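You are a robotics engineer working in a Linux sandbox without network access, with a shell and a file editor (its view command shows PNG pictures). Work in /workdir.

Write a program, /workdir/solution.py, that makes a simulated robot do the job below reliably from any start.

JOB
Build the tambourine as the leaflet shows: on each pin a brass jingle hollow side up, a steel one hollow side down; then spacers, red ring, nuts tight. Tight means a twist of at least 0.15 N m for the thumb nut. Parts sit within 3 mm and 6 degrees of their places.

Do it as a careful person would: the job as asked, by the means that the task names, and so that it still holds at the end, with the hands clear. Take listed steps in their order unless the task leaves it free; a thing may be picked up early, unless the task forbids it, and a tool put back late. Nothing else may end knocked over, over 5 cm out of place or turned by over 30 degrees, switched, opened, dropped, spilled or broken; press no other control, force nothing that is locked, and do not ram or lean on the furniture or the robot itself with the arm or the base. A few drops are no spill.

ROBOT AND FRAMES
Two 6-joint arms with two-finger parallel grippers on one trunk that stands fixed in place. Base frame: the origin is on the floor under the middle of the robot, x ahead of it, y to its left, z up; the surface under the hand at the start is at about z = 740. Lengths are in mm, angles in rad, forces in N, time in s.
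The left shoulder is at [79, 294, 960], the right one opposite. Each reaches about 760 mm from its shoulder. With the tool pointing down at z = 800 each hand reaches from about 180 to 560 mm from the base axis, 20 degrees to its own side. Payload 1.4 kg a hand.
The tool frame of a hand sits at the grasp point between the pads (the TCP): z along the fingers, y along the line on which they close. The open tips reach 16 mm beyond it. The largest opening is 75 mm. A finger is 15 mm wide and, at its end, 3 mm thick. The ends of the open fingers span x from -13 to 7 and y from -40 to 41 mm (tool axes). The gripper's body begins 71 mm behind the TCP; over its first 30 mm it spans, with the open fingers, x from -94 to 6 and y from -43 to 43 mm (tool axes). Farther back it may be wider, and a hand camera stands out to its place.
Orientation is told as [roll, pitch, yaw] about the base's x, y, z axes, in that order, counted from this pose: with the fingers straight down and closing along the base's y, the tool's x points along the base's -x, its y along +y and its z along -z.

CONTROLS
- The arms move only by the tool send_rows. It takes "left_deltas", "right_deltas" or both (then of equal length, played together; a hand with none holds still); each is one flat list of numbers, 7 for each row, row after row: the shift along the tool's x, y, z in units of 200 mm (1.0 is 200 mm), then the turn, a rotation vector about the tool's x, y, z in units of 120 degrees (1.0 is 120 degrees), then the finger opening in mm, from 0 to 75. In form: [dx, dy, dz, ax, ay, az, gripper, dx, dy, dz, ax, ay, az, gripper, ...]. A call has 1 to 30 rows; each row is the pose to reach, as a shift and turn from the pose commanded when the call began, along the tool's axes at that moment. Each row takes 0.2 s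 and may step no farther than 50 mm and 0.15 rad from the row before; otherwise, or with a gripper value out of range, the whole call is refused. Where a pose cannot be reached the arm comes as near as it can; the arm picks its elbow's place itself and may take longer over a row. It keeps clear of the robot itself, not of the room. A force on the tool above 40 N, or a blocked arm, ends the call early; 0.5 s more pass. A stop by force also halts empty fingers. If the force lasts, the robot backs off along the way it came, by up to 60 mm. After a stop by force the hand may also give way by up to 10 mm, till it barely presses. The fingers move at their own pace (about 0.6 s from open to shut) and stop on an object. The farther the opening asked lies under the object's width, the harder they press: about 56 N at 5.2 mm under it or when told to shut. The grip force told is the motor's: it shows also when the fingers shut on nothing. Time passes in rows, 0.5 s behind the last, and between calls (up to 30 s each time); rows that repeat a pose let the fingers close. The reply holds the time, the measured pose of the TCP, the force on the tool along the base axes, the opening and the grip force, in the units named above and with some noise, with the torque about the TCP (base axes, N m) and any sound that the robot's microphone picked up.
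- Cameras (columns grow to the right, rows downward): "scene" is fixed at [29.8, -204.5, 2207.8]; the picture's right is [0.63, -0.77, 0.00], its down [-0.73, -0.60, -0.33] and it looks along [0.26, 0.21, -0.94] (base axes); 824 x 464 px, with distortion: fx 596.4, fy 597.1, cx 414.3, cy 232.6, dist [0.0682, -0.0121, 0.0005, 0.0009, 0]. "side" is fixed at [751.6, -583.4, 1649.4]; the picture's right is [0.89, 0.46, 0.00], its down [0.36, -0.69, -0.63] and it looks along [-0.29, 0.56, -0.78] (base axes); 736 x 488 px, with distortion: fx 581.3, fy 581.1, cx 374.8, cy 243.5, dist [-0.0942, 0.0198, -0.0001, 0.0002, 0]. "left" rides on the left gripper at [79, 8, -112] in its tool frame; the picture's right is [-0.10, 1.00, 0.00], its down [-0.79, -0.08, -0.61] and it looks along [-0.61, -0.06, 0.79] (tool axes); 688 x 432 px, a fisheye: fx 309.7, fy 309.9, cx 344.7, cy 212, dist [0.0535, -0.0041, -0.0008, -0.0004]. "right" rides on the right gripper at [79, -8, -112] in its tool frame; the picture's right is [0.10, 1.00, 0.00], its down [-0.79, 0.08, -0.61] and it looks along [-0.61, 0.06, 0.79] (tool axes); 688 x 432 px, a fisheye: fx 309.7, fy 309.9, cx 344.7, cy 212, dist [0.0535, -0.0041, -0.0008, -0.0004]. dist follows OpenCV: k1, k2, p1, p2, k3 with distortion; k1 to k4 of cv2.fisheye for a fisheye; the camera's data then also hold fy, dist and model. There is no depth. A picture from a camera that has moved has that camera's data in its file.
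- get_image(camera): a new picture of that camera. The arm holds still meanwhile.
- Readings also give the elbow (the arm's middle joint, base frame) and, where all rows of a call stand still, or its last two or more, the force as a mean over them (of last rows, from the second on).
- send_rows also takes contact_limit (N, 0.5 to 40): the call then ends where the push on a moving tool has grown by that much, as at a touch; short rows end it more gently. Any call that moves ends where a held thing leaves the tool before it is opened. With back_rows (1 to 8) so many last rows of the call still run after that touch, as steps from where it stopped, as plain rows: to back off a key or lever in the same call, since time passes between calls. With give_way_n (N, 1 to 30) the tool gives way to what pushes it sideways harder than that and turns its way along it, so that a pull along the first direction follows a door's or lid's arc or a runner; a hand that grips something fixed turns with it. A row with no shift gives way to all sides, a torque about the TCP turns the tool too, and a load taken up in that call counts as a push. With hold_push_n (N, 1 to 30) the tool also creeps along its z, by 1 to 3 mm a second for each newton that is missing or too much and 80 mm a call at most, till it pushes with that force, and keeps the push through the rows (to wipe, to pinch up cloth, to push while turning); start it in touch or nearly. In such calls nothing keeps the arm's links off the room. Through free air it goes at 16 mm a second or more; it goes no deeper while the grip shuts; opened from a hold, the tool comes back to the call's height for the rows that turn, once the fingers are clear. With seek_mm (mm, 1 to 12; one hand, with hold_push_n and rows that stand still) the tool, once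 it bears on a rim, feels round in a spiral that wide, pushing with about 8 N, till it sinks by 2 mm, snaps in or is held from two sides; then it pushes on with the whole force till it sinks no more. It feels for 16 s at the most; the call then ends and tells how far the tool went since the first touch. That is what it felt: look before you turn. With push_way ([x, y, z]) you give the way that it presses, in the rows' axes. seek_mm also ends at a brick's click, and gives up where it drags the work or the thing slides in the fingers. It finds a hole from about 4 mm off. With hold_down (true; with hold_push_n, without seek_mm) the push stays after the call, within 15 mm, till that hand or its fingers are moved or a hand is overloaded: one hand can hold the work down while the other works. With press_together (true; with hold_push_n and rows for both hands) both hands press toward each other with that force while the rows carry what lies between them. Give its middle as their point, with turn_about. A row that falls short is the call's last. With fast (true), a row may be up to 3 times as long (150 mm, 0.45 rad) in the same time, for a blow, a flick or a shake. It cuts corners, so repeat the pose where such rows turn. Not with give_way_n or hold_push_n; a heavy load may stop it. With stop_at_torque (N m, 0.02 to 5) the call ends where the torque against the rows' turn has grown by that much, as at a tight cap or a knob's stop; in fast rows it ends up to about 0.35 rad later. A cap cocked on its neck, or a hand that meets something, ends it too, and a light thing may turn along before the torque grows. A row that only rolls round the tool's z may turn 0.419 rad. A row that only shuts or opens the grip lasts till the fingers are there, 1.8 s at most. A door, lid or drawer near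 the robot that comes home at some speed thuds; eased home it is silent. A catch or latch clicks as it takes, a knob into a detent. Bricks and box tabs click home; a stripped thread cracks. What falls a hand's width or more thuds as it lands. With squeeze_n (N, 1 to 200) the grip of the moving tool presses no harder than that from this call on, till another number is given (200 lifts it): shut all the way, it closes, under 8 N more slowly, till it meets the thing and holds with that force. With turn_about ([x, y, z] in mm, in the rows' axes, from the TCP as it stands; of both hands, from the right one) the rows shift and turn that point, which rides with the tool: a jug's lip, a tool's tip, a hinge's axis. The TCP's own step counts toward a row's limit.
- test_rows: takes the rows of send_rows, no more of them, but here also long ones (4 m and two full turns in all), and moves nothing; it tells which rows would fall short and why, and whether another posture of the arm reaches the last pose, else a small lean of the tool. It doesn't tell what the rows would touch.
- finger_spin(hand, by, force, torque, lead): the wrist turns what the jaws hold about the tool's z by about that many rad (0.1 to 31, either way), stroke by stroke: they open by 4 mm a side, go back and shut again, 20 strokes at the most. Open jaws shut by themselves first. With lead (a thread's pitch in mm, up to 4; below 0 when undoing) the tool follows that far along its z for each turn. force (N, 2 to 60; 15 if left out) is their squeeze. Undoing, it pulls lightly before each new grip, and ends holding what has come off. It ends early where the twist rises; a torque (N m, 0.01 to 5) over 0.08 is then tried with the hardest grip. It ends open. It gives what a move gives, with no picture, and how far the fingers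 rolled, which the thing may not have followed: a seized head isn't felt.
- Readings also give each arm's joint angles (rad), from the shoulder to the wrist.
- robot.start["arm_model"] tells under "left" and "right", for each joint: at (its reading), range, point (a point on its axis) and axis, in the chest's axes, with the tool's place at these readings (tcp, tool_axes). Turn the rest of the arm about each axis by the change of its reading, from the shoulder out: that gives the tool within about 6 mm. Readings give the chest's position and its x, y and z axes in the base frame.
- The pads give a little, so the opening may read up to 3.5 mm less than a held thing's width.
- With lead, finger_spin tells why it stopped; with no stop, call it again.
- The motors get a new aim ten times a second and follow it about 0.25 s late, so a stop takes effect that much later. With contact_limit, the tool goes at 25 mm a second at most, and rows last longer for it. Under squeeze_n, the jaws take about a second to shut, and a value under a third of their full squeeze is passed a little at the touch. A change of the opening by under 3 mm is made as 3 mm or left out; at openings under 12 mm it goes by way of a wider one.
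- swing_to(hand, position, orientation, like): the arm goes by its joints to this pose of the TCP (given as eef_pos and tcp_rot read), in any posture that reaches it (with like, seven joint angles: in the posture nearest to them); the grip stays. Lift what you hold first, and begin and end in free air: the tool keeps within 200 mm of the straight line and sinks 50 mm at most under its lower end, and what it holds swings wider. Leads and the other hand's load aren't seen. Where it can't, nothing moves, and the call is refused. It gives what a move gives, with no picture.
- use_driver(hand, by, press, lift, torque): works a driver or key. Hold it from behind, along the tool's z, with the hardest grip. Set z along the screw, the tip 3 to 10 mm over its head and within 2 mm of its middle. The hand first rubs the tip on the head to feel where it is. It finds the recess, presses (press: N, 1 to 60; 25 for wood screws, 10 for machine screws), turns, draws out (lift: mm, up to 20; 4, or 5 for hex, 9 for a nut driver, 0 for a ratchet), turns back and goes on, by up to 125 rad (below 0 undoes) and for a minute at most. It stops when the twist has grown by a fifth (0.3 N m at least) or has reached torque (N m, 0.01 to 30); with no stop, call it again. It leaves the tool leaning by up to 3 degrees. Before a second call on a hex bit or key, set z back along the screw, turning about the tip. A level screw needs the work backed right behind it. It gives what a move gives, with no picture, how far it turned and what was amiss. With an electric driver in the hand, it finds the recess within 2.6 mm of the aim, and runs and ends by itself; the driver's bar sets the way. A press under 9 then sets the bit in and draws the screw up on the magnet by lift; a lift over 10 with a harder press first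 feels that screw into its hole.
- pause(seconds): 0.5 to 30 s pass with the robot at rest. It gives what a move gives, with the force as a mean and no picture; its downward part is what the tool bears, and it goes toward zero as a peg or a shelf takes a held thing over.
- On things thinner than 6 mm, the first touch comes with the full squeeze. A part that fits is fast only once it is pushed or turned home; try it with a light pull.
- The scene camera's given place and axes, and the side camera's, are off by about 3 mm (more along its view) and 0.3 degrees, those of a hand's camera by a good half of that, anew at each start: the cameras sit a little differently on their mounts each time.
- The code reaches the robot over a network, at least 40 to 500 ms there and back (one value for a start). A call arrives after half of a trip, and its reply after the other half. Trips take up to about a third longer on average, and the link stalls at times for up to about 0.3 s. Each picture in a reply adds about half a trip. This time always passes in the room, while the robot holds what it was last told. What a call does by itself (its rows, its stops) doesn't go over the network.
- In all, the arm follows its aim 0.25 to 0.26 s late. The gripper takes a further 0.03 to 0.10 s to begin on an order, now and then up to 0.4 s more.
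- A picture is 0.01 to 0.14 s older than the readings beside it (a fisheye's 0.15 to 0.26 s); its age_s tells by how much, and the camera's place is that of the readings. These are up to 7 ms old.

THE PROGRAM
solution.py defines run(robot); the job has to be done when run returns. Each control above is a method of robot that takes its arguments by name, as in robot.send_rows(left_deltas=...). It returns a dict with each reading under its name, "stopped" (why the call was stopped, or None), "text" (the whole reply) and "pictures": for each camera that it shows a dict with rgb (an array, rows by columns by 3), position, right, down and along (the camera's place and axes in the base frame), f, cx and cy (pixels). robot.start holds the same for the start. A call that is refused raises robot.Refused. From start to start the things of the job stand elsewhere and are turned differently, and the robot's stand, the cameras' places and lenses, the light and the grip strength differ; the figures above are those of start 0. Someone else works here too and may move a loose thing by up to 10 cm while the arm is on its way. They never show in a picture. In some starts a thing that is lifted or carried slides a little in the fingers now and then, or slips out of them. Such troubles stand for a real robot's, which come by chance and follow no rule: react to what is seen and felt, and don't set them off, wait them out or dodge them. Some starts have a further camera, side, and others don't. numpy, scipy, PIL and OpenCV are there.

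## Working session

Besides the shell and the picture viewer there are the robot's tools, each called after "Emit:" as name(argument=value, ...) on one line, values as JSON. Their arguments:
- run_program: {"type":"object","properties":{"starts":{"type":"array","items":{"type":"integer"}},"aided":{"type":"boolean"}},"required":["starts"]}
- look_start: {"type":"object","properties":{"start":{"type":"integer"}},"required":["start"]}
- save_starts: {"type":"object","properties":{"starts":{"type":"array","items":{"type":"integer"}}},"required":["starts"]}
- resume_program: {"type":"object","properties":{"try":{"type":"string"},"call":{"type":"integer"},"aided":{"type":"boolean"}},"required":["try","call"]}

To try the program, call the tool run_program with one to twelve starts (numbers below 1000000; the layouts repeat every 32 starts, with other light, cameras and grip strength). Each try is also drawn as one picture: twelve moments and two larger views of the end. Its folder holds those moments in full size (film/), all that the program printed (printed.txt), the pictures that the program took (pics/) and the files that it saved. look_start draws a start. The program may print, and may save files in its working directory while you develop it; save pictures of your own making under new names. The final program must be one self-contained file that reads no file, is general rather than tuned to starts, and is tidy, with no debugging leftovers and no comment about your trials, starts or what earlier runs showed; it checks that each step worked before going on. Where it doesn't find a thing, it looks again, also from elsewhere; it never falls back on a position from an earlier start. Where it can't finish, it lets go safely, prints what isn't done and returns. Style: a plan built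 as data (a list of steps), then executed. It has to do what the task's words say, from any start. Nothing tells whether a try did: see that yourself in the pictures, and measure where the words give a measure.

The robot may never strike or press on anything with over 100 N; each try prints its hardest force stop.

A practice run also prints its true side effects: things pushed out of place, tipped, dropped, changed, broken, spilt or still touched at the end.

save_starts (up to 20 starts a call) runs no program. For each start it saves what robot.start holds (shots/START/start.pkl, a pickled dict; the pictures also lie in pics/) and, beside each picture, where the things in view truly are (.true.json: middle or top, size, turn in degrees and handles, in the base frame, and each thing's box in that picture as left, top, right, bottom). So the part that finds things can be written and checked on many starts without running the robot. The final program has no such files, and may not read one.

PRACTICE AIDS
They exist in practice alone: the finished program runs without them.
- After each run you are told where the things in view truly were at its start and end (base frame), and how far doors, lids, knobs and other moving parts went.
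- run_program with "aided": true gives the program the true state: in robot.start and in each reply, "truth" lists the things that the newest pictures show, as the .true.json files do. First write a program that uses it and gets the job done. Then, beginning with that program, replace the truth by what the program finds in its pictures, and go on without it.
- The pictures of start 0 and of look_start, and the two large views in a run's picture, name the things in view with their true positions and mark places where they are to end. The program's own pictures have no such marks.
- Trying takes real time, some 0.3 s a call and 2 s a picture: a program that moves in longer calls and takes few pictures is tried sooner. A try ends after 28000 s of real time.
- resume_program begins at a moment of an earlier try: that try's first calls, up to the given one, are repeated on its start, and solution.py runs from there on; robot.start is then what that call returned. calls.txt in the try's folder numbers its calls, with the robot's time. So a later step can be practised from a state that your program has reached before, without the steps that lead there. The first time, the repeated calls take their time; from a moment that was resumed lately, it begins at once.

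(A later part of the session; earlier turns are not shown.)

```bash
cd /workdir; grep -v -E 'approach|nudge' runs/015_start0/log.txt | cut -c1-160 | head -120
```

```text
0 STEP learn_ring () 0
6 overview {'pin ring': [[405.0, 109.0]], 'red ring': [[694.0, 388.0]], 'brass jingle': [[424.0, -180.0], [422.0, -101.0], [348.0, -182.0], [426.0, -256.0], [34
15   sight pin ring 0.93 156 2.5 [389.8 109.5 739.6] [-1.5  3.5] -30.7
20   sight pin ring 0.86 178 4.3 [411.3 108.  740.1] [ 0.1 -1. ] -30.6
28   sight pin ring 0.9 179 2.9 [405.8 103.8 740.7] [-0.4 -0.1] -32.1
34   sight pin ring 0.78 160 4.6 [406.1 109.1 739.9] [ 0.1 -0.2] -30.8
34 studied left pin ring [406.1 108.9 740. ] -30.835294652648326 [  8.8  -8.1 -15.4 -24.7  29.6  -1.9] [0.8 1.3 0.6 0.7 0.4 1. ]
34 STEP bring_ring_home () 0
38 home [316.  48. 740.] 14.434680460612906
41   lift pin ring 0.88 163 [-0.1 -0.9 -0.9]
47   closed 21.2
59 STEP learn_arm ('left',) 0
65   sight pin ring 0.88 178 2.4 [318.4  39.8 741.5] [0.4 1. ] 2.2
70   sight pin ring 0.77 162 2.2 [321.8  39.9 740.1] [-0.8  0.4] 2.1
81   sight pin ring 0.87 129 2.6 [320.7  40.2 740.5] [-0.1  0.1] 3.0
88   sight pin ring 0.79 137 2.0 [320.8  40.7 740.3] [-0.2  0. ] 3.0
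93   sight pin ring 0.86 145 2.2 [321.1  40.4 740.2] [-0.4  0.2] 2.3
99   sight pin ring 0.81 158 2.3 [319.6  40.1 741.1] [0.1 0.2] 3.0
104   sight pin ring 0.9 175 1.6 [319.5  40.4 740.3] [-0.1  0.1] 2.8
104 studied left pin ring [320.   40.7 740. ] 2.869468057527195 [  8.4  -8.6 -12.5 -27.7  33.5   2.1] [1.3 1.3 1.  0.6 0.4 1.4]
104 STEP learn_arm ('right',) 0
115   sight pin ring 0.86 194 0.9 [309.9  30.5 743. ] [-0.9  1.7] 7.6
121   sight pin ring 0.84 120 1.9 [322.9  45.  739.2] [-0.2  0.5] 7.4
128   sight pin ring 0.7 148 2.5 [318.2  40.3 738.7] [-0.1  0.4] 4.2
134   sight pin ring 0.83 181 3.0 [321.1  41.9 740.2] [ 0.2 -0.2] 3.7
139   sight pin ring 0.78 167 2.7 [320.8  42.2 739.7] [0.9 0.1] 3.7
145   sight pin ring 0.89 145 1.6 [321.1  40.3 739.8] [-0.4 -0. ] 3.3
150   sight pin ring 0.79 154 2.2 [319.9  42.5 739.6] [ 0.6 -0.2] 3.7
150 studied right pin ring [320.4  41.2 740. ] 3.679833248413929 [  3.2  -0.3 -13.7 -34.6  23.9  58.9] [2.3 0.8 0.8 0.5 0.6 0.7]
150 STEP slip_on ('brass jingle', 5) 0
155   fetch brass jingle [ 352. -260.] lean 0.72 0.92 108 [-2.4 -0.9 -0.8] [ 8.3 -1.4  0.3]
166   closed 43.6 [ 1.2  0.6 11.6]
177     held 1.0 65 [ 2.6  0.9 12.4] [-4.4 -7.3]
177     ring 0.82 111 5 [-0.5  0.6 -1.6] [-0.1  0.2  0.3]
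177    hover [ 69.5 -11.3  -7.3] [ 9.3  6.8 22.1]
186    dip 8 [0.1 0.6 0.2] [-1.9 -2.   6.4]
188    dip 12 [ 0.7  0.5 -0.2] [-0.7 -2.4  9. ]
188     held 1.0 65 [ 2.5  1.  12.7] [-0.5 -3. ]
188     ring 0.74 105 4 [-0.9  1.2 -2.3] [-0.2  0.2  0.6]
188    contact 1.0 [1.2 0.6]
199    dip 8 [0.2 0.5 0.3] [ 0.7 -2.4  7.5]
200    dip 12 [ 0.5  0.4 -0. ] [ 0.2 -2.5 10. ]
200     held 1.0 65 [ 2.4  1.1 13. ] [-0.  -3.1]
200     ring 0.76 109 5 [-0.6 -0.5 -2.5] [-0.3  0.3 -0.3]
200    contact 0.3 [0. 0.]
210    dip 8 [ 0.4 -0.1  0.3] [ 0.2 -2.2  6.1]
211    dip 12 [ 0.8 -0.2 -0. ] [ 0.5 -2.6  8.7]
211     held 1.0 65 [ 2.3  1.1 13.2] [ 1.2 -3.4]
211     ring 0.8 114 5 [-0.  -0.1 -2.6] [-0.3  0.3  0.1]
211    contact -0.1 [ 1.  -0.3]
222    dip 8 [ 1.7 -0.3  0.1] [ 0.6 -2.6  6.2]
223    dip 12 [ 2.1 -0.5 -0.2] [ 0.6 -2.6  9.3]
223     held 1.0 65 [ 2.3  1.  13.4] [ 2.3 -3.2]
223     ring 0.84 119 5 [-0.3  0.  -2.9] [-0.3  0.2 -0.1]
223    contact 0.3 [ 2.2 -0.7]
234    dip 8 [-0.3  0.5  0. ] [ 0.2 -2.7  5.8]
236    dip 12 [ 0.2  0.4 -0.2] [ 0.5 -1.8  8.9]
236     held 1.0 65 [ 2.2  1.  13.5] [ 2.2 -1.5]
236     ring 0.81 117 4 [ 0.1 -0.3 -3. ] [-0.3  0.3  0.3]
236    contact -0.7 [0.2 0. ]
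241    dip 8 [1.6 0.9 0.5] [ 0.8 -1.4  7. ]
243    dip 12 [2.2 0.9 0.3] [ 1.3 -2.2  8.4]
243     held 0.97 63 [ 2.1  1.  13.6] [3.7 0.7]
243     ring 0.85 120 4 [-0.2  0.2 -2.8] [-0.3  0.3  0. ]
243    contact -0.2 [2.1 0.9]
250    dip 8 [ 0.8 -1.1  0.2] [ 0.8 -1.9  6.9]
251    dip 12 [ 1.2 -0.8 -0.1] [ 1.1 -2.9  9.2]
251     held 0.97 63 [ 2.1  0.9 13.7] [ 3.8 -1. ]
251     ring 0.82 118 4 [-0.2 -0.4 -2.9] [-0.4  0.4  0.1]
251    contact -0.3 [ 1.3 -1.4]
260    dip 8 [2.6 0.  0.3] [ 0.  -2.3  6. ]
262    dip 12 [2.8 0.  0.1] [ 1.1 -3.2  8.4]
262     held 1.0 67 [ 1.8  0.6 14.1] [5.5 1.4]
262     ring 0.83 118 5 [ 0.6  0.1 -2.7] [-0.3  0.3 -0. ]
262    contact -0.7 [3.3 0.1]
269    dip 8 [-1.9  0.7 -7.6] [0.6 0.  1. ]
275   seated brass jingle 5 0.71 84 [-1.   0.6 -0.8] [0.9 0.2] ([231.0, 5.0, 755.0], 0, [752.0, 757.0])
275 STEP slip_on ('brass jingle', 7) 0
283   fetch brass jingle [ 349. -181.] lean 0.0 0.98 116 [-1.  -0.7 -0.3] [ 9.1 -0.6  0.8]
289   closed 43.2 [-0.1  0.5 11.4]
301     held 1.0 71 [-0.1  0.4 11.6] [-0.3 -4.5]
301     ring 0.88 99 2 [ 1.7 -2.6 -0.8] [-0.3  0.   0.1]
301    hover [ 66.4  22.1 -13.4] [ 4.  10.7 23.1]
310    dip 8 [ 0.1  1.1 -6.9] [ 0.1 -0.9  0.5]
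316   seated brass jingle 7 0.98 116 [-1.3 -0.2  1.6] [0.1 1.2] ([332.0, -46.0, 755.0], 0, [752.0, 757.0])
316 STEP slip_on ('brass jingle', 4) 0
325   fetch brass jingle [ 349. -103.] lean 0.72 0.9 106 [-5.2 -0.9  0. ] [ 6.3 -0.8  1.1]
332   closed 0.0 [-0.4 -0.1 13.2]
336 TROUBLE the fingers missed the brass jingle
336 STEP slip_on ('brass jingle', 4) 1
338   fetch brass jingle [360. -95.] lean 0.72 0.79 93 [-5.3  0.1 -0.3] [ 5.2 -1.4  0.8]
344   closed 42.8 [ 1.7  0.8 13.5]
355     held 0.94 62 [ 1.7  0.4 13.6] [-2.2 -5.1]
355     ring 0.9 84 5 [-0.2  1.9 -1.5] [-0.1  0.2 -1. ]
355    hover [ 68.4 -13.2 -81.7] [ 6.9  4.3 24.8]
362    dip 8 [ 0.9 -0.   0.4] [-0.2 -1.3  4.4]
364    dip 12 [1.5 0.1 0.1] [-0.4 -3.8  8.1]
364     held 1.0 66 [ 1.6  0.8 13.9] [ 0.5 -4.5]
364     ring 0.93 91 4 [-1.3  1.4 -2.2] [-0.1  0.2  0.1]
364    contact 2.0 [1.9 1.1]
375    dip 8 [1.  0.4 0.2] [ 0.3 -2.6  5.8]
376    dip 12 [ 1.4  0.2 -0. ] [-0.3 -2.4  7.8]
376     held 0.98 64 [ 1.3  0.7 14.3] [ 0.6 -5. ]
376     ring 0.93 91 4 [-0.1 -0.5 -2.3] [-0.1  0.3 -0.2]
376    contact 0.4 [1.7 0.1]
387    dip 8 [ 0.3 -0.3  0.1] [-0.4 -2.4  5.1]
388    dip 12 [ 0.7 -0.3 -0.2] [ 0.3 -1.9  6.9]
388     held 0.98 65 [ 1.1  0.8 14.6] [ 0.7 -5.9]
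388     ring 0.93 91 4 [ 0.1  0.1 -2.4] [-0.1  0.2  0.1]
388    contact -0.0 [ 0.9 -0.3]
394    dip 8 [ 1.8 -1.2  0.3] [ 0.2 -0.6  4.3]
395    dip 12 [ 2.3 -0.7  0.2] [-0.5 -2.5  7.7]
395     held 1.0 66 [ 0.9  0.9 14.9] [ 2.  -5.4]
395     ring 0.92 90 4 [-0.4 -0.1 -2.4] [-0.1  0.3 -0.1]
395    contact -0.1 [ 2.2 -0.8]
406    dip 8 [-0.6  0.1 -0.2] [-0.3 -2.5  6.4]
407    dip 12 [-0.4 -0.2 -0.4] [ 0.1 -2.8  5.5]
407     held 0.99 66 [ 0.6  0.8 15.3] [ 1.9 -4.3]
407     ring 0.92 91 4 [ 0.4 -0.4 -2.6] [-0.1  0.2 -0. ]
407    contact -0.9 [-0.1 -0.4]
```

```bash
cd /workdir && wc -l src/*.py dev/*.py && cat src/10_geometry.py src/15_parts.py src/20_view.py
```

```text
   113 src/10_geometry.py
    24 src/15_parts.py
    75 src/20_view.py
    63 src/25_spot.py
   262 src/30_fit.py
   299 src/40_arm.py
   216 src/50_bench.py
   315 src/60_job.py
    32 dev/base.py
    10 dev/crop.py
    25 dev/e1.py
    27 dev/e2.py
    25 dev/e3.py
    28 dev/e4.py
    17 dev/e5.py
    14 dev/e6.py
    31 dev/f1.py
    28 dev/f2.py
    28 dev/f3.py
    27 dev/f4.py
    12 dev/f5.py
    63 dev/fit0.py
    35 dev/kin.py
    30 dev/lib.py
    13 dev/mont.py
   164 dev/old_arm.py
     9 dev/plot.py
     7 dev/s1.py
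    19 dev/s2.py
    14 dev/s3.py
    25 dev/t1.py
    18 dev/t10.py
    13 dev/t11.py
    36 dev/t12.py
    26 dev/t2.py
    47 dev/t3.py
    23 dev/t4.py
    16 dev/t5.py
     8 dev/t6.py
    25 dev/t7.py
    16 dev/t8.py
    11 dev/t9.py
    22 dev/vis0.py
    66 dev/x1.py
    55 dev/x2.py
    16 dev/x3.py
    70 dev/x4.py
    11 dev/x5.py
    13 dev/xc.py
  2542 total
import itertools
from collections import namedtuple

import cv2
import numpy as np
from scipy.optimize import least_squares
from scipy.spatial.transform import Rotation

# ---------------------------------------------------------------------------------------- geometry

UP = np.array([0.0, 0.0, 1.0])
FINGERS_DOWN = np.diag([-1.0, 1.0, -1.0])
norm = np.linalg.norm


class Trouble(Exception):
    """A step did not come out as it should."""


def turn(vector):
    """Rotation matrix of a rotation vector."""
    return cv2.Rodrigues(np.asarray(vector, float))[0]


def turn_of(matrix):
    """Rotation vector of a rotation matrix."""
    return Rotation.from_matrix(matrix).as_rotvec()


def attitude(heading, lean):
    """Tool axes with the fingers leaning from straight down toward the heading."""
    return turn(heading * UP) @ turn([0, -lean, 0]) @ FINGERS_DOWN


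def ray(angle):
    """Level unit vector(s) at the given angle(s)."""
    angle = np.asarray(angle, float)
    return np.stack([np.cos(angle), np.sin(angle), 0 * angle], -1)


def bearing(vector):
    return np.arctan2(vector[1], vector[0])


def wrap(angle, period=2 * np.pi):
    return (angle + period / 2) % period - period / 2


def at_height(point, z):
    return np.array([point[0], point[1], z], float)


def gap(a, b):
    """Level distance between two points."""
    return float(np.hypot(a[0] - b[0], a[1] - b[1]))


class Chain:
    """Kinematics of one arm, from the robot's own model of it."""

    USED = [0, 1, 3, 4, 5, 6]
    WEIGHT = np.array([1, 1, 1, 200, 200, 200.0])

    def __init__(self, model, chest):
        self.rest, self.range, points, axes = (
            np.array(model[key], float)[self.USED] for key in ("at", "range", "point", "axis"))
        self.points = points + chest
        self.axes = axes / norm(axes, axis=1)[:, None]
        self.tcp = np.array(model["tcp"]) + chest
        self.tool = Rotation.from_matrix(np.array(model["tool_axes"]).T).as_matrix()

    def frames(self, q):
        """Tool position and axes, and each joint's point and axis."""
        R, t = np.eye(3), np.zeros(3)
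        points, axes = np.empty((6, 3)), np.empty((6, 3))
        for i in range(6):
            points[i], axes[i] = R @ self.points[i] + t, R @ self.axes[i]
            R = R @ turn(self.axes[i] * (q[i] - self.rest[i]))
            t = points[i] - R @ self.points[i]
        return R @ self.tcp + t, R @ self.tool, points, axes

    def pose(self, q):
        return self.frames(q)[:2]

    def load(self, q):
        """Roughly the torque (N m) that the arm's own weight puts on each joint."""
        p, R, points, axes = self.frames(q)
        torque = np.zeros(6)
        for place, joints in ((points[2], 2), (points[3], 3), (p - 120 * R[:, 2], 6)):
            arms = place - points[:joints]
            torque[:joints] += (arms[:, 0] * axes[:joints, 1] - arms[:, 1] * axes[:joints, 0]) / 100
        return torque

    def jacobian(self, q, point=np.zeros(3)):
        """Position and axes at a point that rides with the tool, and their rates per joint."""
        p, R, points, axes = self.frames(q)
        p = p + R @ point
        return p, R, np.vstack([np.cross(axes, p - points).T, axes.T])

    def solve(self, p, R, q, margin=0.0):
        """Joint angles near q for the pose, and the miss that is left (mm)."""
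        q, last = np.array(q, float), np.inf
        for count in range(40):
            here, axes, rates = self.jacobian(q)
            error = np.r_[p - here, turn_of(R @ axes.T)] * self.WEIGHT
            miss = norm(error)
            if miss < 0.01 or (count > 8 and last - miss < 0.002 * miss):
                break
            rates = rates * self.WEIGHT[:, None]
            step = np.linalg.solve(rates.T @ rates + 25 * np.eye(6), rates.T @ error)
            step *= min(1, 0.5 / np.abs(step).max())
            q, last = np.clip(q + step, self.range[:, 0] + margin, self.range[:, 1] - margin), miss
        return q, miss


# ------------------------------------------------------------------------------- the parts (in mm)

TABLE = 740.0
WORKTOP = 165.0, 850.0, 720.0  # nearest and farthest x, and widest y, at which parts are looked for
CROSSING = 850.0  # height at which a hand passes over everything
RING_OUT, RING_IN, RING_HEIGHT, BOLT_CIRCLE = 98.0, 76.0, 10.0, 87.0
STUD_RADIUS, STUD_TOP = 3.0, 47.0
PIN_RADIUS, PIN_TOP = 1.5, 33.5
POST_STEP = 2 * np.pi / 9
STUDS, PINS = (0, 3, 6), (1, 2, 4, 5, 7, 8)
RED_SEAT = 26.0

# A round part's origin is the middle of the wall that the fingers hold. Its wall is twice `half` high and
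# the lower mouth of its hole lies `mouth` above the origin. The origin lies `stored` above the table where
# the part is kept, `fallen` above it on the bare mat, and `seat` above it in the tambourine.
Part = namedtuple("Part", "radius half mouth stored fallen seat tip")
PARTS = {
    "brass jingle": Part(22.5, 0.9, -4.1, 22.1, 4.1, 14.1, PIN_TOP),
    "steel jingle": Part(22.5, 0.9, 2.6, 18.9, 0.9, 15.9, PIN_TOP),
    "spacer": Part(8.0, 8.0, -8.0, 8.0, 8.0, 18.0, STUD_TOP),
    "nut": Part(11.0, 7.0, -7.0, 7.0, 7.0, 43.0, STUD_TOP),
}


# ---------------------------------------------------------------------------------------- pictures

def sample(image, pixels):
    """Interpolated image values at an array (rows, columns, 2) of pixel positions."""
    pixels = pixels.astype(np.float32)
    return cv2.remap(image, pixels[..., 0], pixels[..., 1], cv2.INTER_LINEAR)


class View:
    """A picture with its camera's lens and place."""

    def __init__(self, picture):
        self.image = picture["rgb"].astype(np.float32)
        self.focal = np.array([picture["f"], picture["fy"]])
        self.middle = np.array([picture["cx"], picture["cy"]])
        self.dist = np.array(picture["dist"])
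        self.fisheye = picture["model"] == "fisheye"
        self.p = np.array(picture["position"], float)
        self.R = Rotation.from_matrix(np.array([picture[k] for k in ("right", "down", "along")]).T).as_matrix()
        self.free = np.zeros(self.image.shape[:2], np.float32)
        self.free[3:-3, 3:-3] = 1
        if self.fisheye:
            rows, columns = np.indices(self.free.shape)
            self.free[np.hypot(columns - self.middle[0], rows - self.middle[1]) > 335] = 0
        smooth = np.log(cv2.GaussianBlur(self.image, (0, 0), 0.8) + 6)
        green = smooth[..., 1] - smooth[..., 0]
        greens = green[(green > 0.17) & (self.free > 0)]
        self.matness = green / (np.median(greens) if greens.size > 500 else 0.35)

    def pixels(self, points):
        """Where points of the base frame lie in the picture."""
        X, k = (points - self.p) @ self.R, self.dist
        if self.fisheye:
            r = np.hypot(X[..., 0], X[..., 1]) + 1e-9
            t = np.minimum(np.arctan2(r, X[..., 2]), 1.8)
            scale = t * np.polyval([*k[3::-1], 1], t * t) / r
            return X[..., :2] * scale[..., None] * self.focal + self.middle
        x, y = X[..., 0] / X[..., 2], X[..., 1] / X[..., 2]
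        r2 = np.minimum(x * x + y * y, 1.5)
        scale = np.polyval([k[4], k[1], k[0], 1], r2)
        return np.stack([x * scale + 2 * k[2] * x * y + k[3] * (r2 + 2 * x * x),
                         y * scale + 2 * k[3] * x * y + k[2] * (r2 + 2 * y * y)], -1) * self.focal + self.middle

    def cover(self, mask, corners, margin):
        """Blank out in the mask what a convex body with these corners hides."""
        pairs = (corners[:, None] + corners[None]) / 2
        hull = cv2.convexHull(np.round(self.pixels(pairs.reshape(-1, 3))).astype(np.int32))
        cv2.fillConvexPoly(mask, hull, 0)
        cv2.polylines(mask, [hull], True, 0, 2 * margin + 1)


def gripper_bodies(opening):
    """Corners (tool frame) of the convex parts of the gripper: two fingers and the rail."""
    half = opening / 2
    finger = np.array([[x, half + y, z] for x, y, z in (
        (7, 0, 17), (7, 3, 17), (-5, 0, 17), (-5, 3, 17), (8, 0, -62), (8, 25, -62), (8, 22, -48),
        (-72, 0, -62), (-72, 25, -62))], float)
    wide = max(half + 25, 45)
    rail = np.array([[x, y, z] for x in (-94, 8) for y in (-wide, wide) for z in (-65, -100)], float)
    return [finger, finger * [1, -1, 1], rail]


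def plan_view(view, layer, centre, z, half, step):
    """A layer of the picture drawn onto the level plane z: values, their visibility, and the points."""
    grid = np.arange(-half, half + 1e-6, step)
    points = np.stack(np.broadcast_arrays(centre[0] + grid[:, None], centre[1] + grid[None], z), -1)
    pixels = view.pixels(points)
    return sample(layer, pixels), sample(view.free, pixels), points


def radii(half, step):
    grid = np.arange(-half, half + 1e-6, step)
    return np.hypot(grid[:, None], grid[None])
```

```bash
cd /workdir && cat src/25_spot.py src/30_fit.py
```

```text
# ------------------------------------------------------------------------- spotting things roughly

def ramp(value, none, full):
    return np.clip((value - none) / (full - none), 0, 1).astype(np.float32)


def colours(view):
    """How much each pixel looks like each material, from 0 to 1."""
    smooth = np.log(cv2.GaussianBlur(view.image, (0, 0), 0.6) + 6)
    yellow, level, matness = smooth[..., 1] - smooth[..., 2], smooth[..., 1], view.matness
    mat = ramp(matness, 0.4, 0.7) * ramp(matness, 2.2, 1.6)
    wide = max(view.image.shape) / 30
    level = level - cv2.GaussianBlur(level * mat + 1e-3 * np.median(level), (0, 0), wide) / cv2.GaussianBlur(
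        mat + 1e-3, (0, 0), wide)
    plain = ramp(matness, 0.75, 0.45) * ramp(matness, -0.7, -0.35) * ramp(yellow, 0.45, 0.3)
    red = ramp(matness, -1.0, -2.0) * ramp(yellow, 1.0, 0.7)
    brass = ramp(yellow, 0.65, 0.95) * ramp(matness, 0.3, 0)
    wood = ramp(matness, 0.1, -0.25) * ramp(yellow, 0.25, 0.38) * (1 - brass) * (1 - red)
    return {"mat": mat, "red": red, "brass": brass, "ground": np.maximum(mat, wood),
            "dark": ramp(level, -0.5, -0.85) * (1 - red) * (1 - brass), "pale": plain * ramp(level, -0.75, -0.45),
            "dull": np.maximum(plain * ramp(level, 0.1, -0.3), ramp(level, -0.7, -1.0) * (1 - red) * (1 - brass))}


# kind: height seen, its colour and radii, the colour and radii of its surroundings
LOOKS = {
    "pin ring": (8, "dull", (79, 95), "mat", (50, 70)),
    "red ring": (8, "red", (79, 95), "mat", (50, 70)),
    "brass jingle": (21, "brass", (5, 19), "ground", (29, 39)),
    "steel jingle": (21, "pale", (5, 19), "ground", (29, 39)),
    "spacer": (9, "pale", (0, 7), "mat", (17, 25)),
    "nut": (8, "dark", (0, 9), "mat", (20, 28)),
}


def spot(view, kind, centre, reach, least=0.4):
    """Places within reach of the centre where the picture shows such a thing, the likeliest first."""
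    height, colour, core, ground, around = LOOKS[kind]
    step = 4.0 if "ring" in kind else 2.0
    if not hasattr(view, "colours"):
        view.colours = colours(view)
    size = np.ceil(max(core[1], around[1]) / step) * step
    layers = np.dstack([view.colours[colour], view.colours[ground]])
    layers, free, points = plan_view(view, layers, centre, TABLE + height, reach + size, step)
    score, r = 1.0, radii(size, step)
    for index, (inner, outer) in enumerate((core, around)):
        kernel = (r >= inner) & (r <= outer)
        kernel = (kernel / kernel.sum()).astype(np.float32)
        seen = cv2.filter2D(free, -1, kernel, borderType=cv2.BORDER_CONSTANT)
        share = cv2.filter2D(layers[..., index] * free, -1, kernel, borderType=cv2.BORDER_CONSTANT) / np.maximum(
            seen, 0.25 if "ring" in kind else 0.6)
        score = score * (share if index == 0 else np.clip(share, 0, 1) ** (4 if ground == "mat" else 2))
    score = cv2.GaussianBlur(score * (norm(points[..., :2] - centre[:2], axis=2) < reach), (0, 0), 1)
    score *= (points[..., 0] > WORKTOP[0]) & (points[..., 0] < WORKTOP[1]) & (np.abs(points[..., 1]) < WORKTOP[2])
    places = []
    while score.max() > least:
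        best = points[np.unravel_index(score.argmax(), score.shape)]
        near = norm(points - best, axis=2)
        weights = np.clip(score - 0.7 * score.max(), 0, None) * (near < 10)
        places.append((at_height((points * weights[..., None]).sum((0, 1)) / weights.sum(), TABLE), score.max()))
        score[near < 1.2 * core[1] + 10] = 0
    return places


# ------------------------------------------------------------------------ fitting outlines to edges

class Pose:
    """Place and axes of a part (origin on its axis, z along it), and how well a picture bears it out."""

    def __init__(self, t, R=np.eye(3), share=0.0, count=0, weight=None):
        self.t, self.R = np.array(t, float), R
        self.share, self.count, self.weight = share, count, weight

    def place(self, points):
        return points @ self.R.T + self.t

    def post(self, index, z):
        """Point at height z on one of the nine posts or holes of a ring."""
        return self.place(BOLT_CIRCLE * ray(index * POST_STEP) + z * UP)

    @property
    def yaw(self):
        return bearing(self.R[:, 0])


def wall_outline(eye, radius, low, high, facing=1, count=120, bevel=0.5):
    """Outline of a round wall seen from the eye: points, their tangents, outward directions, weights.

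    Where the wall itself is in view its foot bounds it. A wall that mirrors the mat shows no foot
    (low is None): there the top edge serves, for the rough fit alone.
    """
    out = ray(np.arange(count) * 2 * np.pi / count)
    points = radius * out + high * UP
    sight = eye - points
    slope = np.arctan2(-facing * (sight * out).sum(1), sight[:, 2])
    top = slope > 0
    corner = bevel * (facing * out * (1 - np.cos(slope))[:, None] + UP * (1 - np.sin(slope))[:, None])
    points = np.where(top[:, None], points - corner, points if low is None else radius * out + low * UP)
    return points, np.cross(UP, out), facing * out, np.where(top, 1.0, 0.0 if low is None else 0.3)


def join(*outlines):
    return tuple(np.concatenate(column) for column in zip(*outlines))


def ring_outline(low=None, top=RING_HEIGHT, hidden=()):
    """Outline of a ring, less what lies behind the level discs (middle, radius) in `hidden`."""
    def outline(eye):
        edges = join(wall_outline(eye, RING_OUT, low, top, 1, 240), wall_outline(eye, RING_IN, low, top, -1, 190))
        points, shown = edges[0], np.ones(len(edges[0]), bool)
        for middle, radius in hidden:
            passing = points + (eye - points) * ((middle[2] - points[:, 2]) / (eye[2] - points[:, 2]))[:, None]
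            shown &= norm(passing - middle, axis=1) > radius
        return tuple(column[shown] for column in edges)

    return outline


def black_edge(inside, outside, inside_matness, outside_matness):
    return (outside_matness > 0.55) & (inside_matness < 0.7 * outside_matness) & (inside_matness > -0.6)


def red_edge(inside, outside, inside_matness, outside_matness):
    return (inside_matness < -1.2) & (outside_matness > 0.4 * inside_matness)


def find_edges(view, points, along, outward, reach, test):
    """Search across the outline, reach pixels each way, for the edge that passes the colour test."""
    start = view.pixels(points)
    tangent = view.pixels(points + 0.5 * along) - start
    tangent /= norm(tangent, axis=1)[:, None] + 1e-9
    normal = tangent[:, ::-1] * [1, -1]
    normal *= np.sign((normal * (view.pixels(points + 0.5 * outward) - start)).sum(1))[:, None]
    offsets = np.arange(-reach - 3, reach + 3.01, 0.5)
    line = start[:, None] + normal[:, None] * offsets[:, None]
    colour = sum(sample(view.image, line + k * tangent[:, None]) for k in (-1, 0, 1)) / 3
    matness, free = sample(view.matness, line), sample(view.free, line) > 0.99
    x = np.arange(-5, 6) / 2
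    slope = (x * np.exp(-x * x / 1.5)).astype(np.float32)
    strength = norm(cv2.filter2D(colour, -1, slope[None] / slope[slope > 0].sum()), axis=2)
    inside, outside = np.s_[:, 1:-11], np.s_[:, 11:-1]
    middle, before, after = strength[:, 6:-6], strength[:, 5:-7], strength[:, 7:-5]
    seen = free[inside] & free[outside]
    good = seen & (middle >= before) & (middle >= after) & (middle > 8) & test(
        colour[inside], colour[outside], matness[inside], matness[outside])
    score = good * middle / (1 + (offsets[6:-6] / (reach + 1)) ** 2)
    best = np.arange(len(start)), score.argmax(1)
    shift = offsets[6:-6][best[1]] + 0.25 * (before[best] - after[best]) / np.minimum(
        before[best] - 2 * middle[best] + after[best], -1e-6)
    return start + normal * shift[:, None], normal, good[best], seen[:, seen.shape[1] // 2]


def adjust(view, points, pixels, normals, weights, pose, prior, spread, scale):
    """Move the pose so that its points lie on the measured edges, held to the prior by its spread."""
    R, t = pose.R, pose.t
    for _ in range(5):
        arms = points @ R.T
        here = view.pixels(arms + t)
        misses = ((here - pixels) * normals).sum(1)
        rates = np.stack([((view.pixels(arms + t + 0.1 * e) - here) * normals).sum(1) / 0.1
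                          for e in np.eye(3)], 1)
        rates = np.hstack([np.cross(arms, rates), rates])
        w = weights / (1 + (misses / scale) ** 2) / (2 * scale) ** 2
        weight = rates.T @ (rates * w[:, None])
        away = np.r_[turn_of(R @ prior.R.T), t - prior.t]
        step = -np.linalg.solve(weight + np.diag(spread ** -2.0), rates.T @ (w * misses) + away / spread ** 2)
        R, t = turn(step[:3]) @ R, t + step[3:]
    return Pose(t, R, weight=weight), misses


def fit(view, outline, test, prior, spread, reaches, start=None, extra=None):
    """Fit a part's outline to the picture with narrowing searches. spread: three in rad, three in mm."""
    pose, spread = start or prior, np.array(spread, float)
    for reach in reaches:
        points, along, outward, weights = outline((view.p - pose.t) @ pose.R)
        pixels, normals, found, seen = find_edges(
            view, pose.place(points), along @ pose.R.T, outward @ pose.R.T, reach, test)
        if found.sum() < 6:
            return Pose(prior.t, prior.R)
        marks = points[found], pixels[found], normals[found], np.maximum(weights[found], 0.3 * (reach > 5))
        if extra and reach < 3:
            marks = join(marks, *extra(view, pose))
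        pose, misses = adjust(view, *marks, pose, prior, spread, max(0.35, reach / 5))
    close = np.abs(misses[:found.sum()]) < 1.0
    pose.count = int((close & (weights[found] > 0)).sum())
    pose.share = (weights[found] * close).sum() / max(weights[seen | found].sum(), 1)
    return pose


def post_profile(view, pose, index, reach, bare=14.0):
    """How well a post of the pin ring shows at sideways offsets (mm) from its expected place."""
    radius, heights = (STUD_RADIUS, np.linspace(37, 45, 9)) if index in STUDS else (
        PIN_RADIUS, np.arange(bare, 31.1))
    axis = np.array([pose.post(index, z) for z in heights])
    side = np.cross(pose.R[:, 2], axis[0] - view.p)
    side /= norm(side)
    offsets = np.arange(-reach - 5, reach + 5.01, 0.125)
    line = view.pixels(axis[:, None] + side * offsets[:, None])
    rows = sample(view.free, line).min(1) > 0.99
    if rows.sum() < 7 or norm(line[0, 0] - line[-1, 0]) < 0.3 * np.ptp(heights):
        return None
    x = np.arange(-8, 9) / 8
    slope = (x * np.exp(-x * x / 0.18)).astype(np.float32)
    edges = np.sqrt(norm(cv2.filter2D(sample(view.image, line[rows]), -1, slope[None]), axis=2)).mean(0)
    n = round(8 * radius)
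    score = np.roll(edges, n) + np.roll(edges, -n) - 0.7 * (np.roll(edges, n + 8) + np.roll(edges, -n - 8))
    return offsets[40:-40], score[40:-40], heights[rows].mean(), side


def post_marks(view, pose, posts=range(9), bare=14.0):
    """The posts' sideways places in the picture, as marks for the fit."""
    marks = []
    for index in posts:
        profile = post_profile(view, pose, index, 1.8, bare)
        if profile and 0 < profile[1].argmax() < len(profile[0]) - 1 and profile[1].max() > 4:
            offsets, score, z, side = profile
            point = pose.post(index, z) + side * offsets[score.argmax()]
            pixel = view.pixels(point)
            upward = view.pixels(point + pose.R[:, 2]) - pixel
            marks.append(([BOLT_CIRCLE * ray(index * POST_STEP) + z * UP], [pixel],
                          [upward[::-1] * [1, -1] / norm(upward)], [4.0]))
    return marks


def turn_to_posts(view, pose, posts=range(9), bare=14.0):
    """The pose turned about its axis till its posts lie on those in the picture, and how well they show."""
    best, fine = (0.0, 0.0), np.radians(np.arange(-5, 5.01, 0.2))
    for coarse in np.radians(np.arange(-60, 60, 10)):
        trial, total = Pose(pose.t, pose.R @ turn(coarse * UP)), 0 * fine
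        for index in posts:
            profile = post_profile(view, trial, index, 8, bare)
            if profile:
                offsets, score, _, side = profile
                shifts = BOLT_CIRCLE * fine * (trial.R @ ray(index * POST_STEP + np.pi / 2) @ side)
                total += np.interp(shifts, offsets, score) * (1.5 if index in STUDS else 1)
        best = max(best, (total.max(), coarse + fine[total.argmax()]))
    return Pose(pose.t, pose.R @ turn(best[1] * UP)), best[0]


def hole_patch(view, pose, index, top):
    """How dark the red ring's face is round one of its holes, and the points of that patch."""
    grid = np.arange(-6.5, 6.6, 0.5)
    local = np.stack(np.broadcast_arrays(grid[:, None], grid[None], 0), -1)
    points = pose.post(index, top) + local @ pose.R.T
    pixels, r = view.pixels(points), norm(local, axis=2)
    if sample(view.free, pixels).min() < 0.99:
        return None
    colour = sample(view.image, pixels)
    red = colour[..., 0] - colour[..., 1]
    face = np.median(red[r > 5.5])
    return (np.clip(1 - red / face, 0, 1) * (r < 6.5), points) if face > 15 else None


def hole_marks(view, pose, holes=range(9), top=RING_HEIGHT):
    """The middles of the red ring's holes in the picture, as marks for the fit."""
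    marks = []
    for index in holes:
        patch = hole_patch(view, pose, index, top)
        weights = np.clip(patch[0] - 0.35, 0, 0.3) if patch else np.zeros(1)
        if weights.sum() > 8:
            pixel = view.pixels((patch[1] * weights[..., None]).sum((0, 1)) / weights.sum())
            marks.append(([BOLT_CIRCLE * ray(index * POST_STEP) + top * UP] * 2, [pixel] * 2, np.eye(2), [4.0] * 2))
    return marks


def turn_to_holes(view, pose):
    """The red ring's pose turned till its holes lie on those in the picture, and how surely the wide ones do."""
    angles = np.arange(720) * np.pi / 360
    pixels = view.pixels(pose.place(np.array([r * ray(angles) + RING_HEIGHT * UP for r in (85, 86, 87, 88, 89)])))
    colour = sample(view.image, pixels).mean(0)
    red = colour[:, 0] - colour[:, 1]
    face = np.median([np.roll(red, shift) for shift in range(-14, 15, 2)], axis=0)
    dark = (1 - red / np.maximum(face, 10)) * (sample(view.free, pixels).min(0) > 0.99) * (face > 15)
    folded = dark.reshape(9, 80).sum(0)
    phase = sum(np.roll(folded, shift) for shift in range(-3, 4)).argmax() * np.pi / 360
    pose = Pose(pose.t, pose.R @ turn(phase * UP))
    patches = {index: hole_patch(view, pose, index, RING_HEIGHT) for index in range(9)}
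    areas = {index: (patch[0] > 0.5).sum() / 4 for index, patch in patches.items() if patch}
    means = [np.mean([area for index, area in areas.items() if index % 3 == k] or [0]) for k in range(3)]
    say("holes", np.round(list(areas.values())), list(areas))  # DEV
    return (Pose(pose.t, pose.R @ turn(np.argmax(means) * POST_STEP * UP)),
            max(means) / max(np.median(means), 1) if min(means) > 5 else 0.0)


def part_outline(kind):
    """Outline of a small round part: the edges of its wall, and the wall's flanks where it is tall."""
    part = PARTS[kind]

    def outline(eye):
        points, along, outward, _ = wall_outline(
            eye, part.radius, -part.half, part.half, count=int(40 + 3.5 * part.radius), bevel=0)
        edges = points, along, outward, np.ones(len(points))
        if part.half < 3 or norm(eye[:2]) < 3 * part.radius:
            return edges
        out = np.repeat(ray(bearing(eye) + np.arccos(part.radius / norm(eye[:2])) * np.array([1, -1])), 6, axis=0)
        heights = np.tile(np.linspace(-0.7, 0.7, 6), 2)[:, None] * part.half
        return join(edges, (part.radius * out + heights * UP, 0 * out + UP, out, np.ones(12)))

    return outline


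def yellowness(colour):
    return np.log((colour[..., 1] + 6) / (colour[..., 2] + 6))


def brass_edge(inside, outside, inside_matness, outside_matness):
    return (yellowness(inside) > 0.3) & (yellowness(inside) > yellowness(outside) + 0.12) & (inside_matness < 0.5)


def steel_edge(inside, outside, inside_matness, outside_matness):
    plain = (yellowness(inside) < 0.4) & (inside_matness > -0.5) & (inside_matness < 0.8)
    return plain & ((yellowness(outside) > yellowness(inside) + 0.12) | (outside_matness > inside_matness + 0.25)
                    | (inside[..., 1] > 1.6 * outside[..., 1]))


def spacer_edge(inside, outside, inside_matness, outside_matness):
    return (inside[..., 0] > 1.1 * outside[..., 0]) & (np.abs(inside_matness) < 0.9)


def nut_edge(inside, outside, inside_matness, outside_matness):
    return inside.max(-1) < 0.65 * outside.max(-1)


EDGES = {"brass jingle": brass_edge, "steel jingle": steel_edge, "spacer": spacer_edge, "nut": nut_edge}
```

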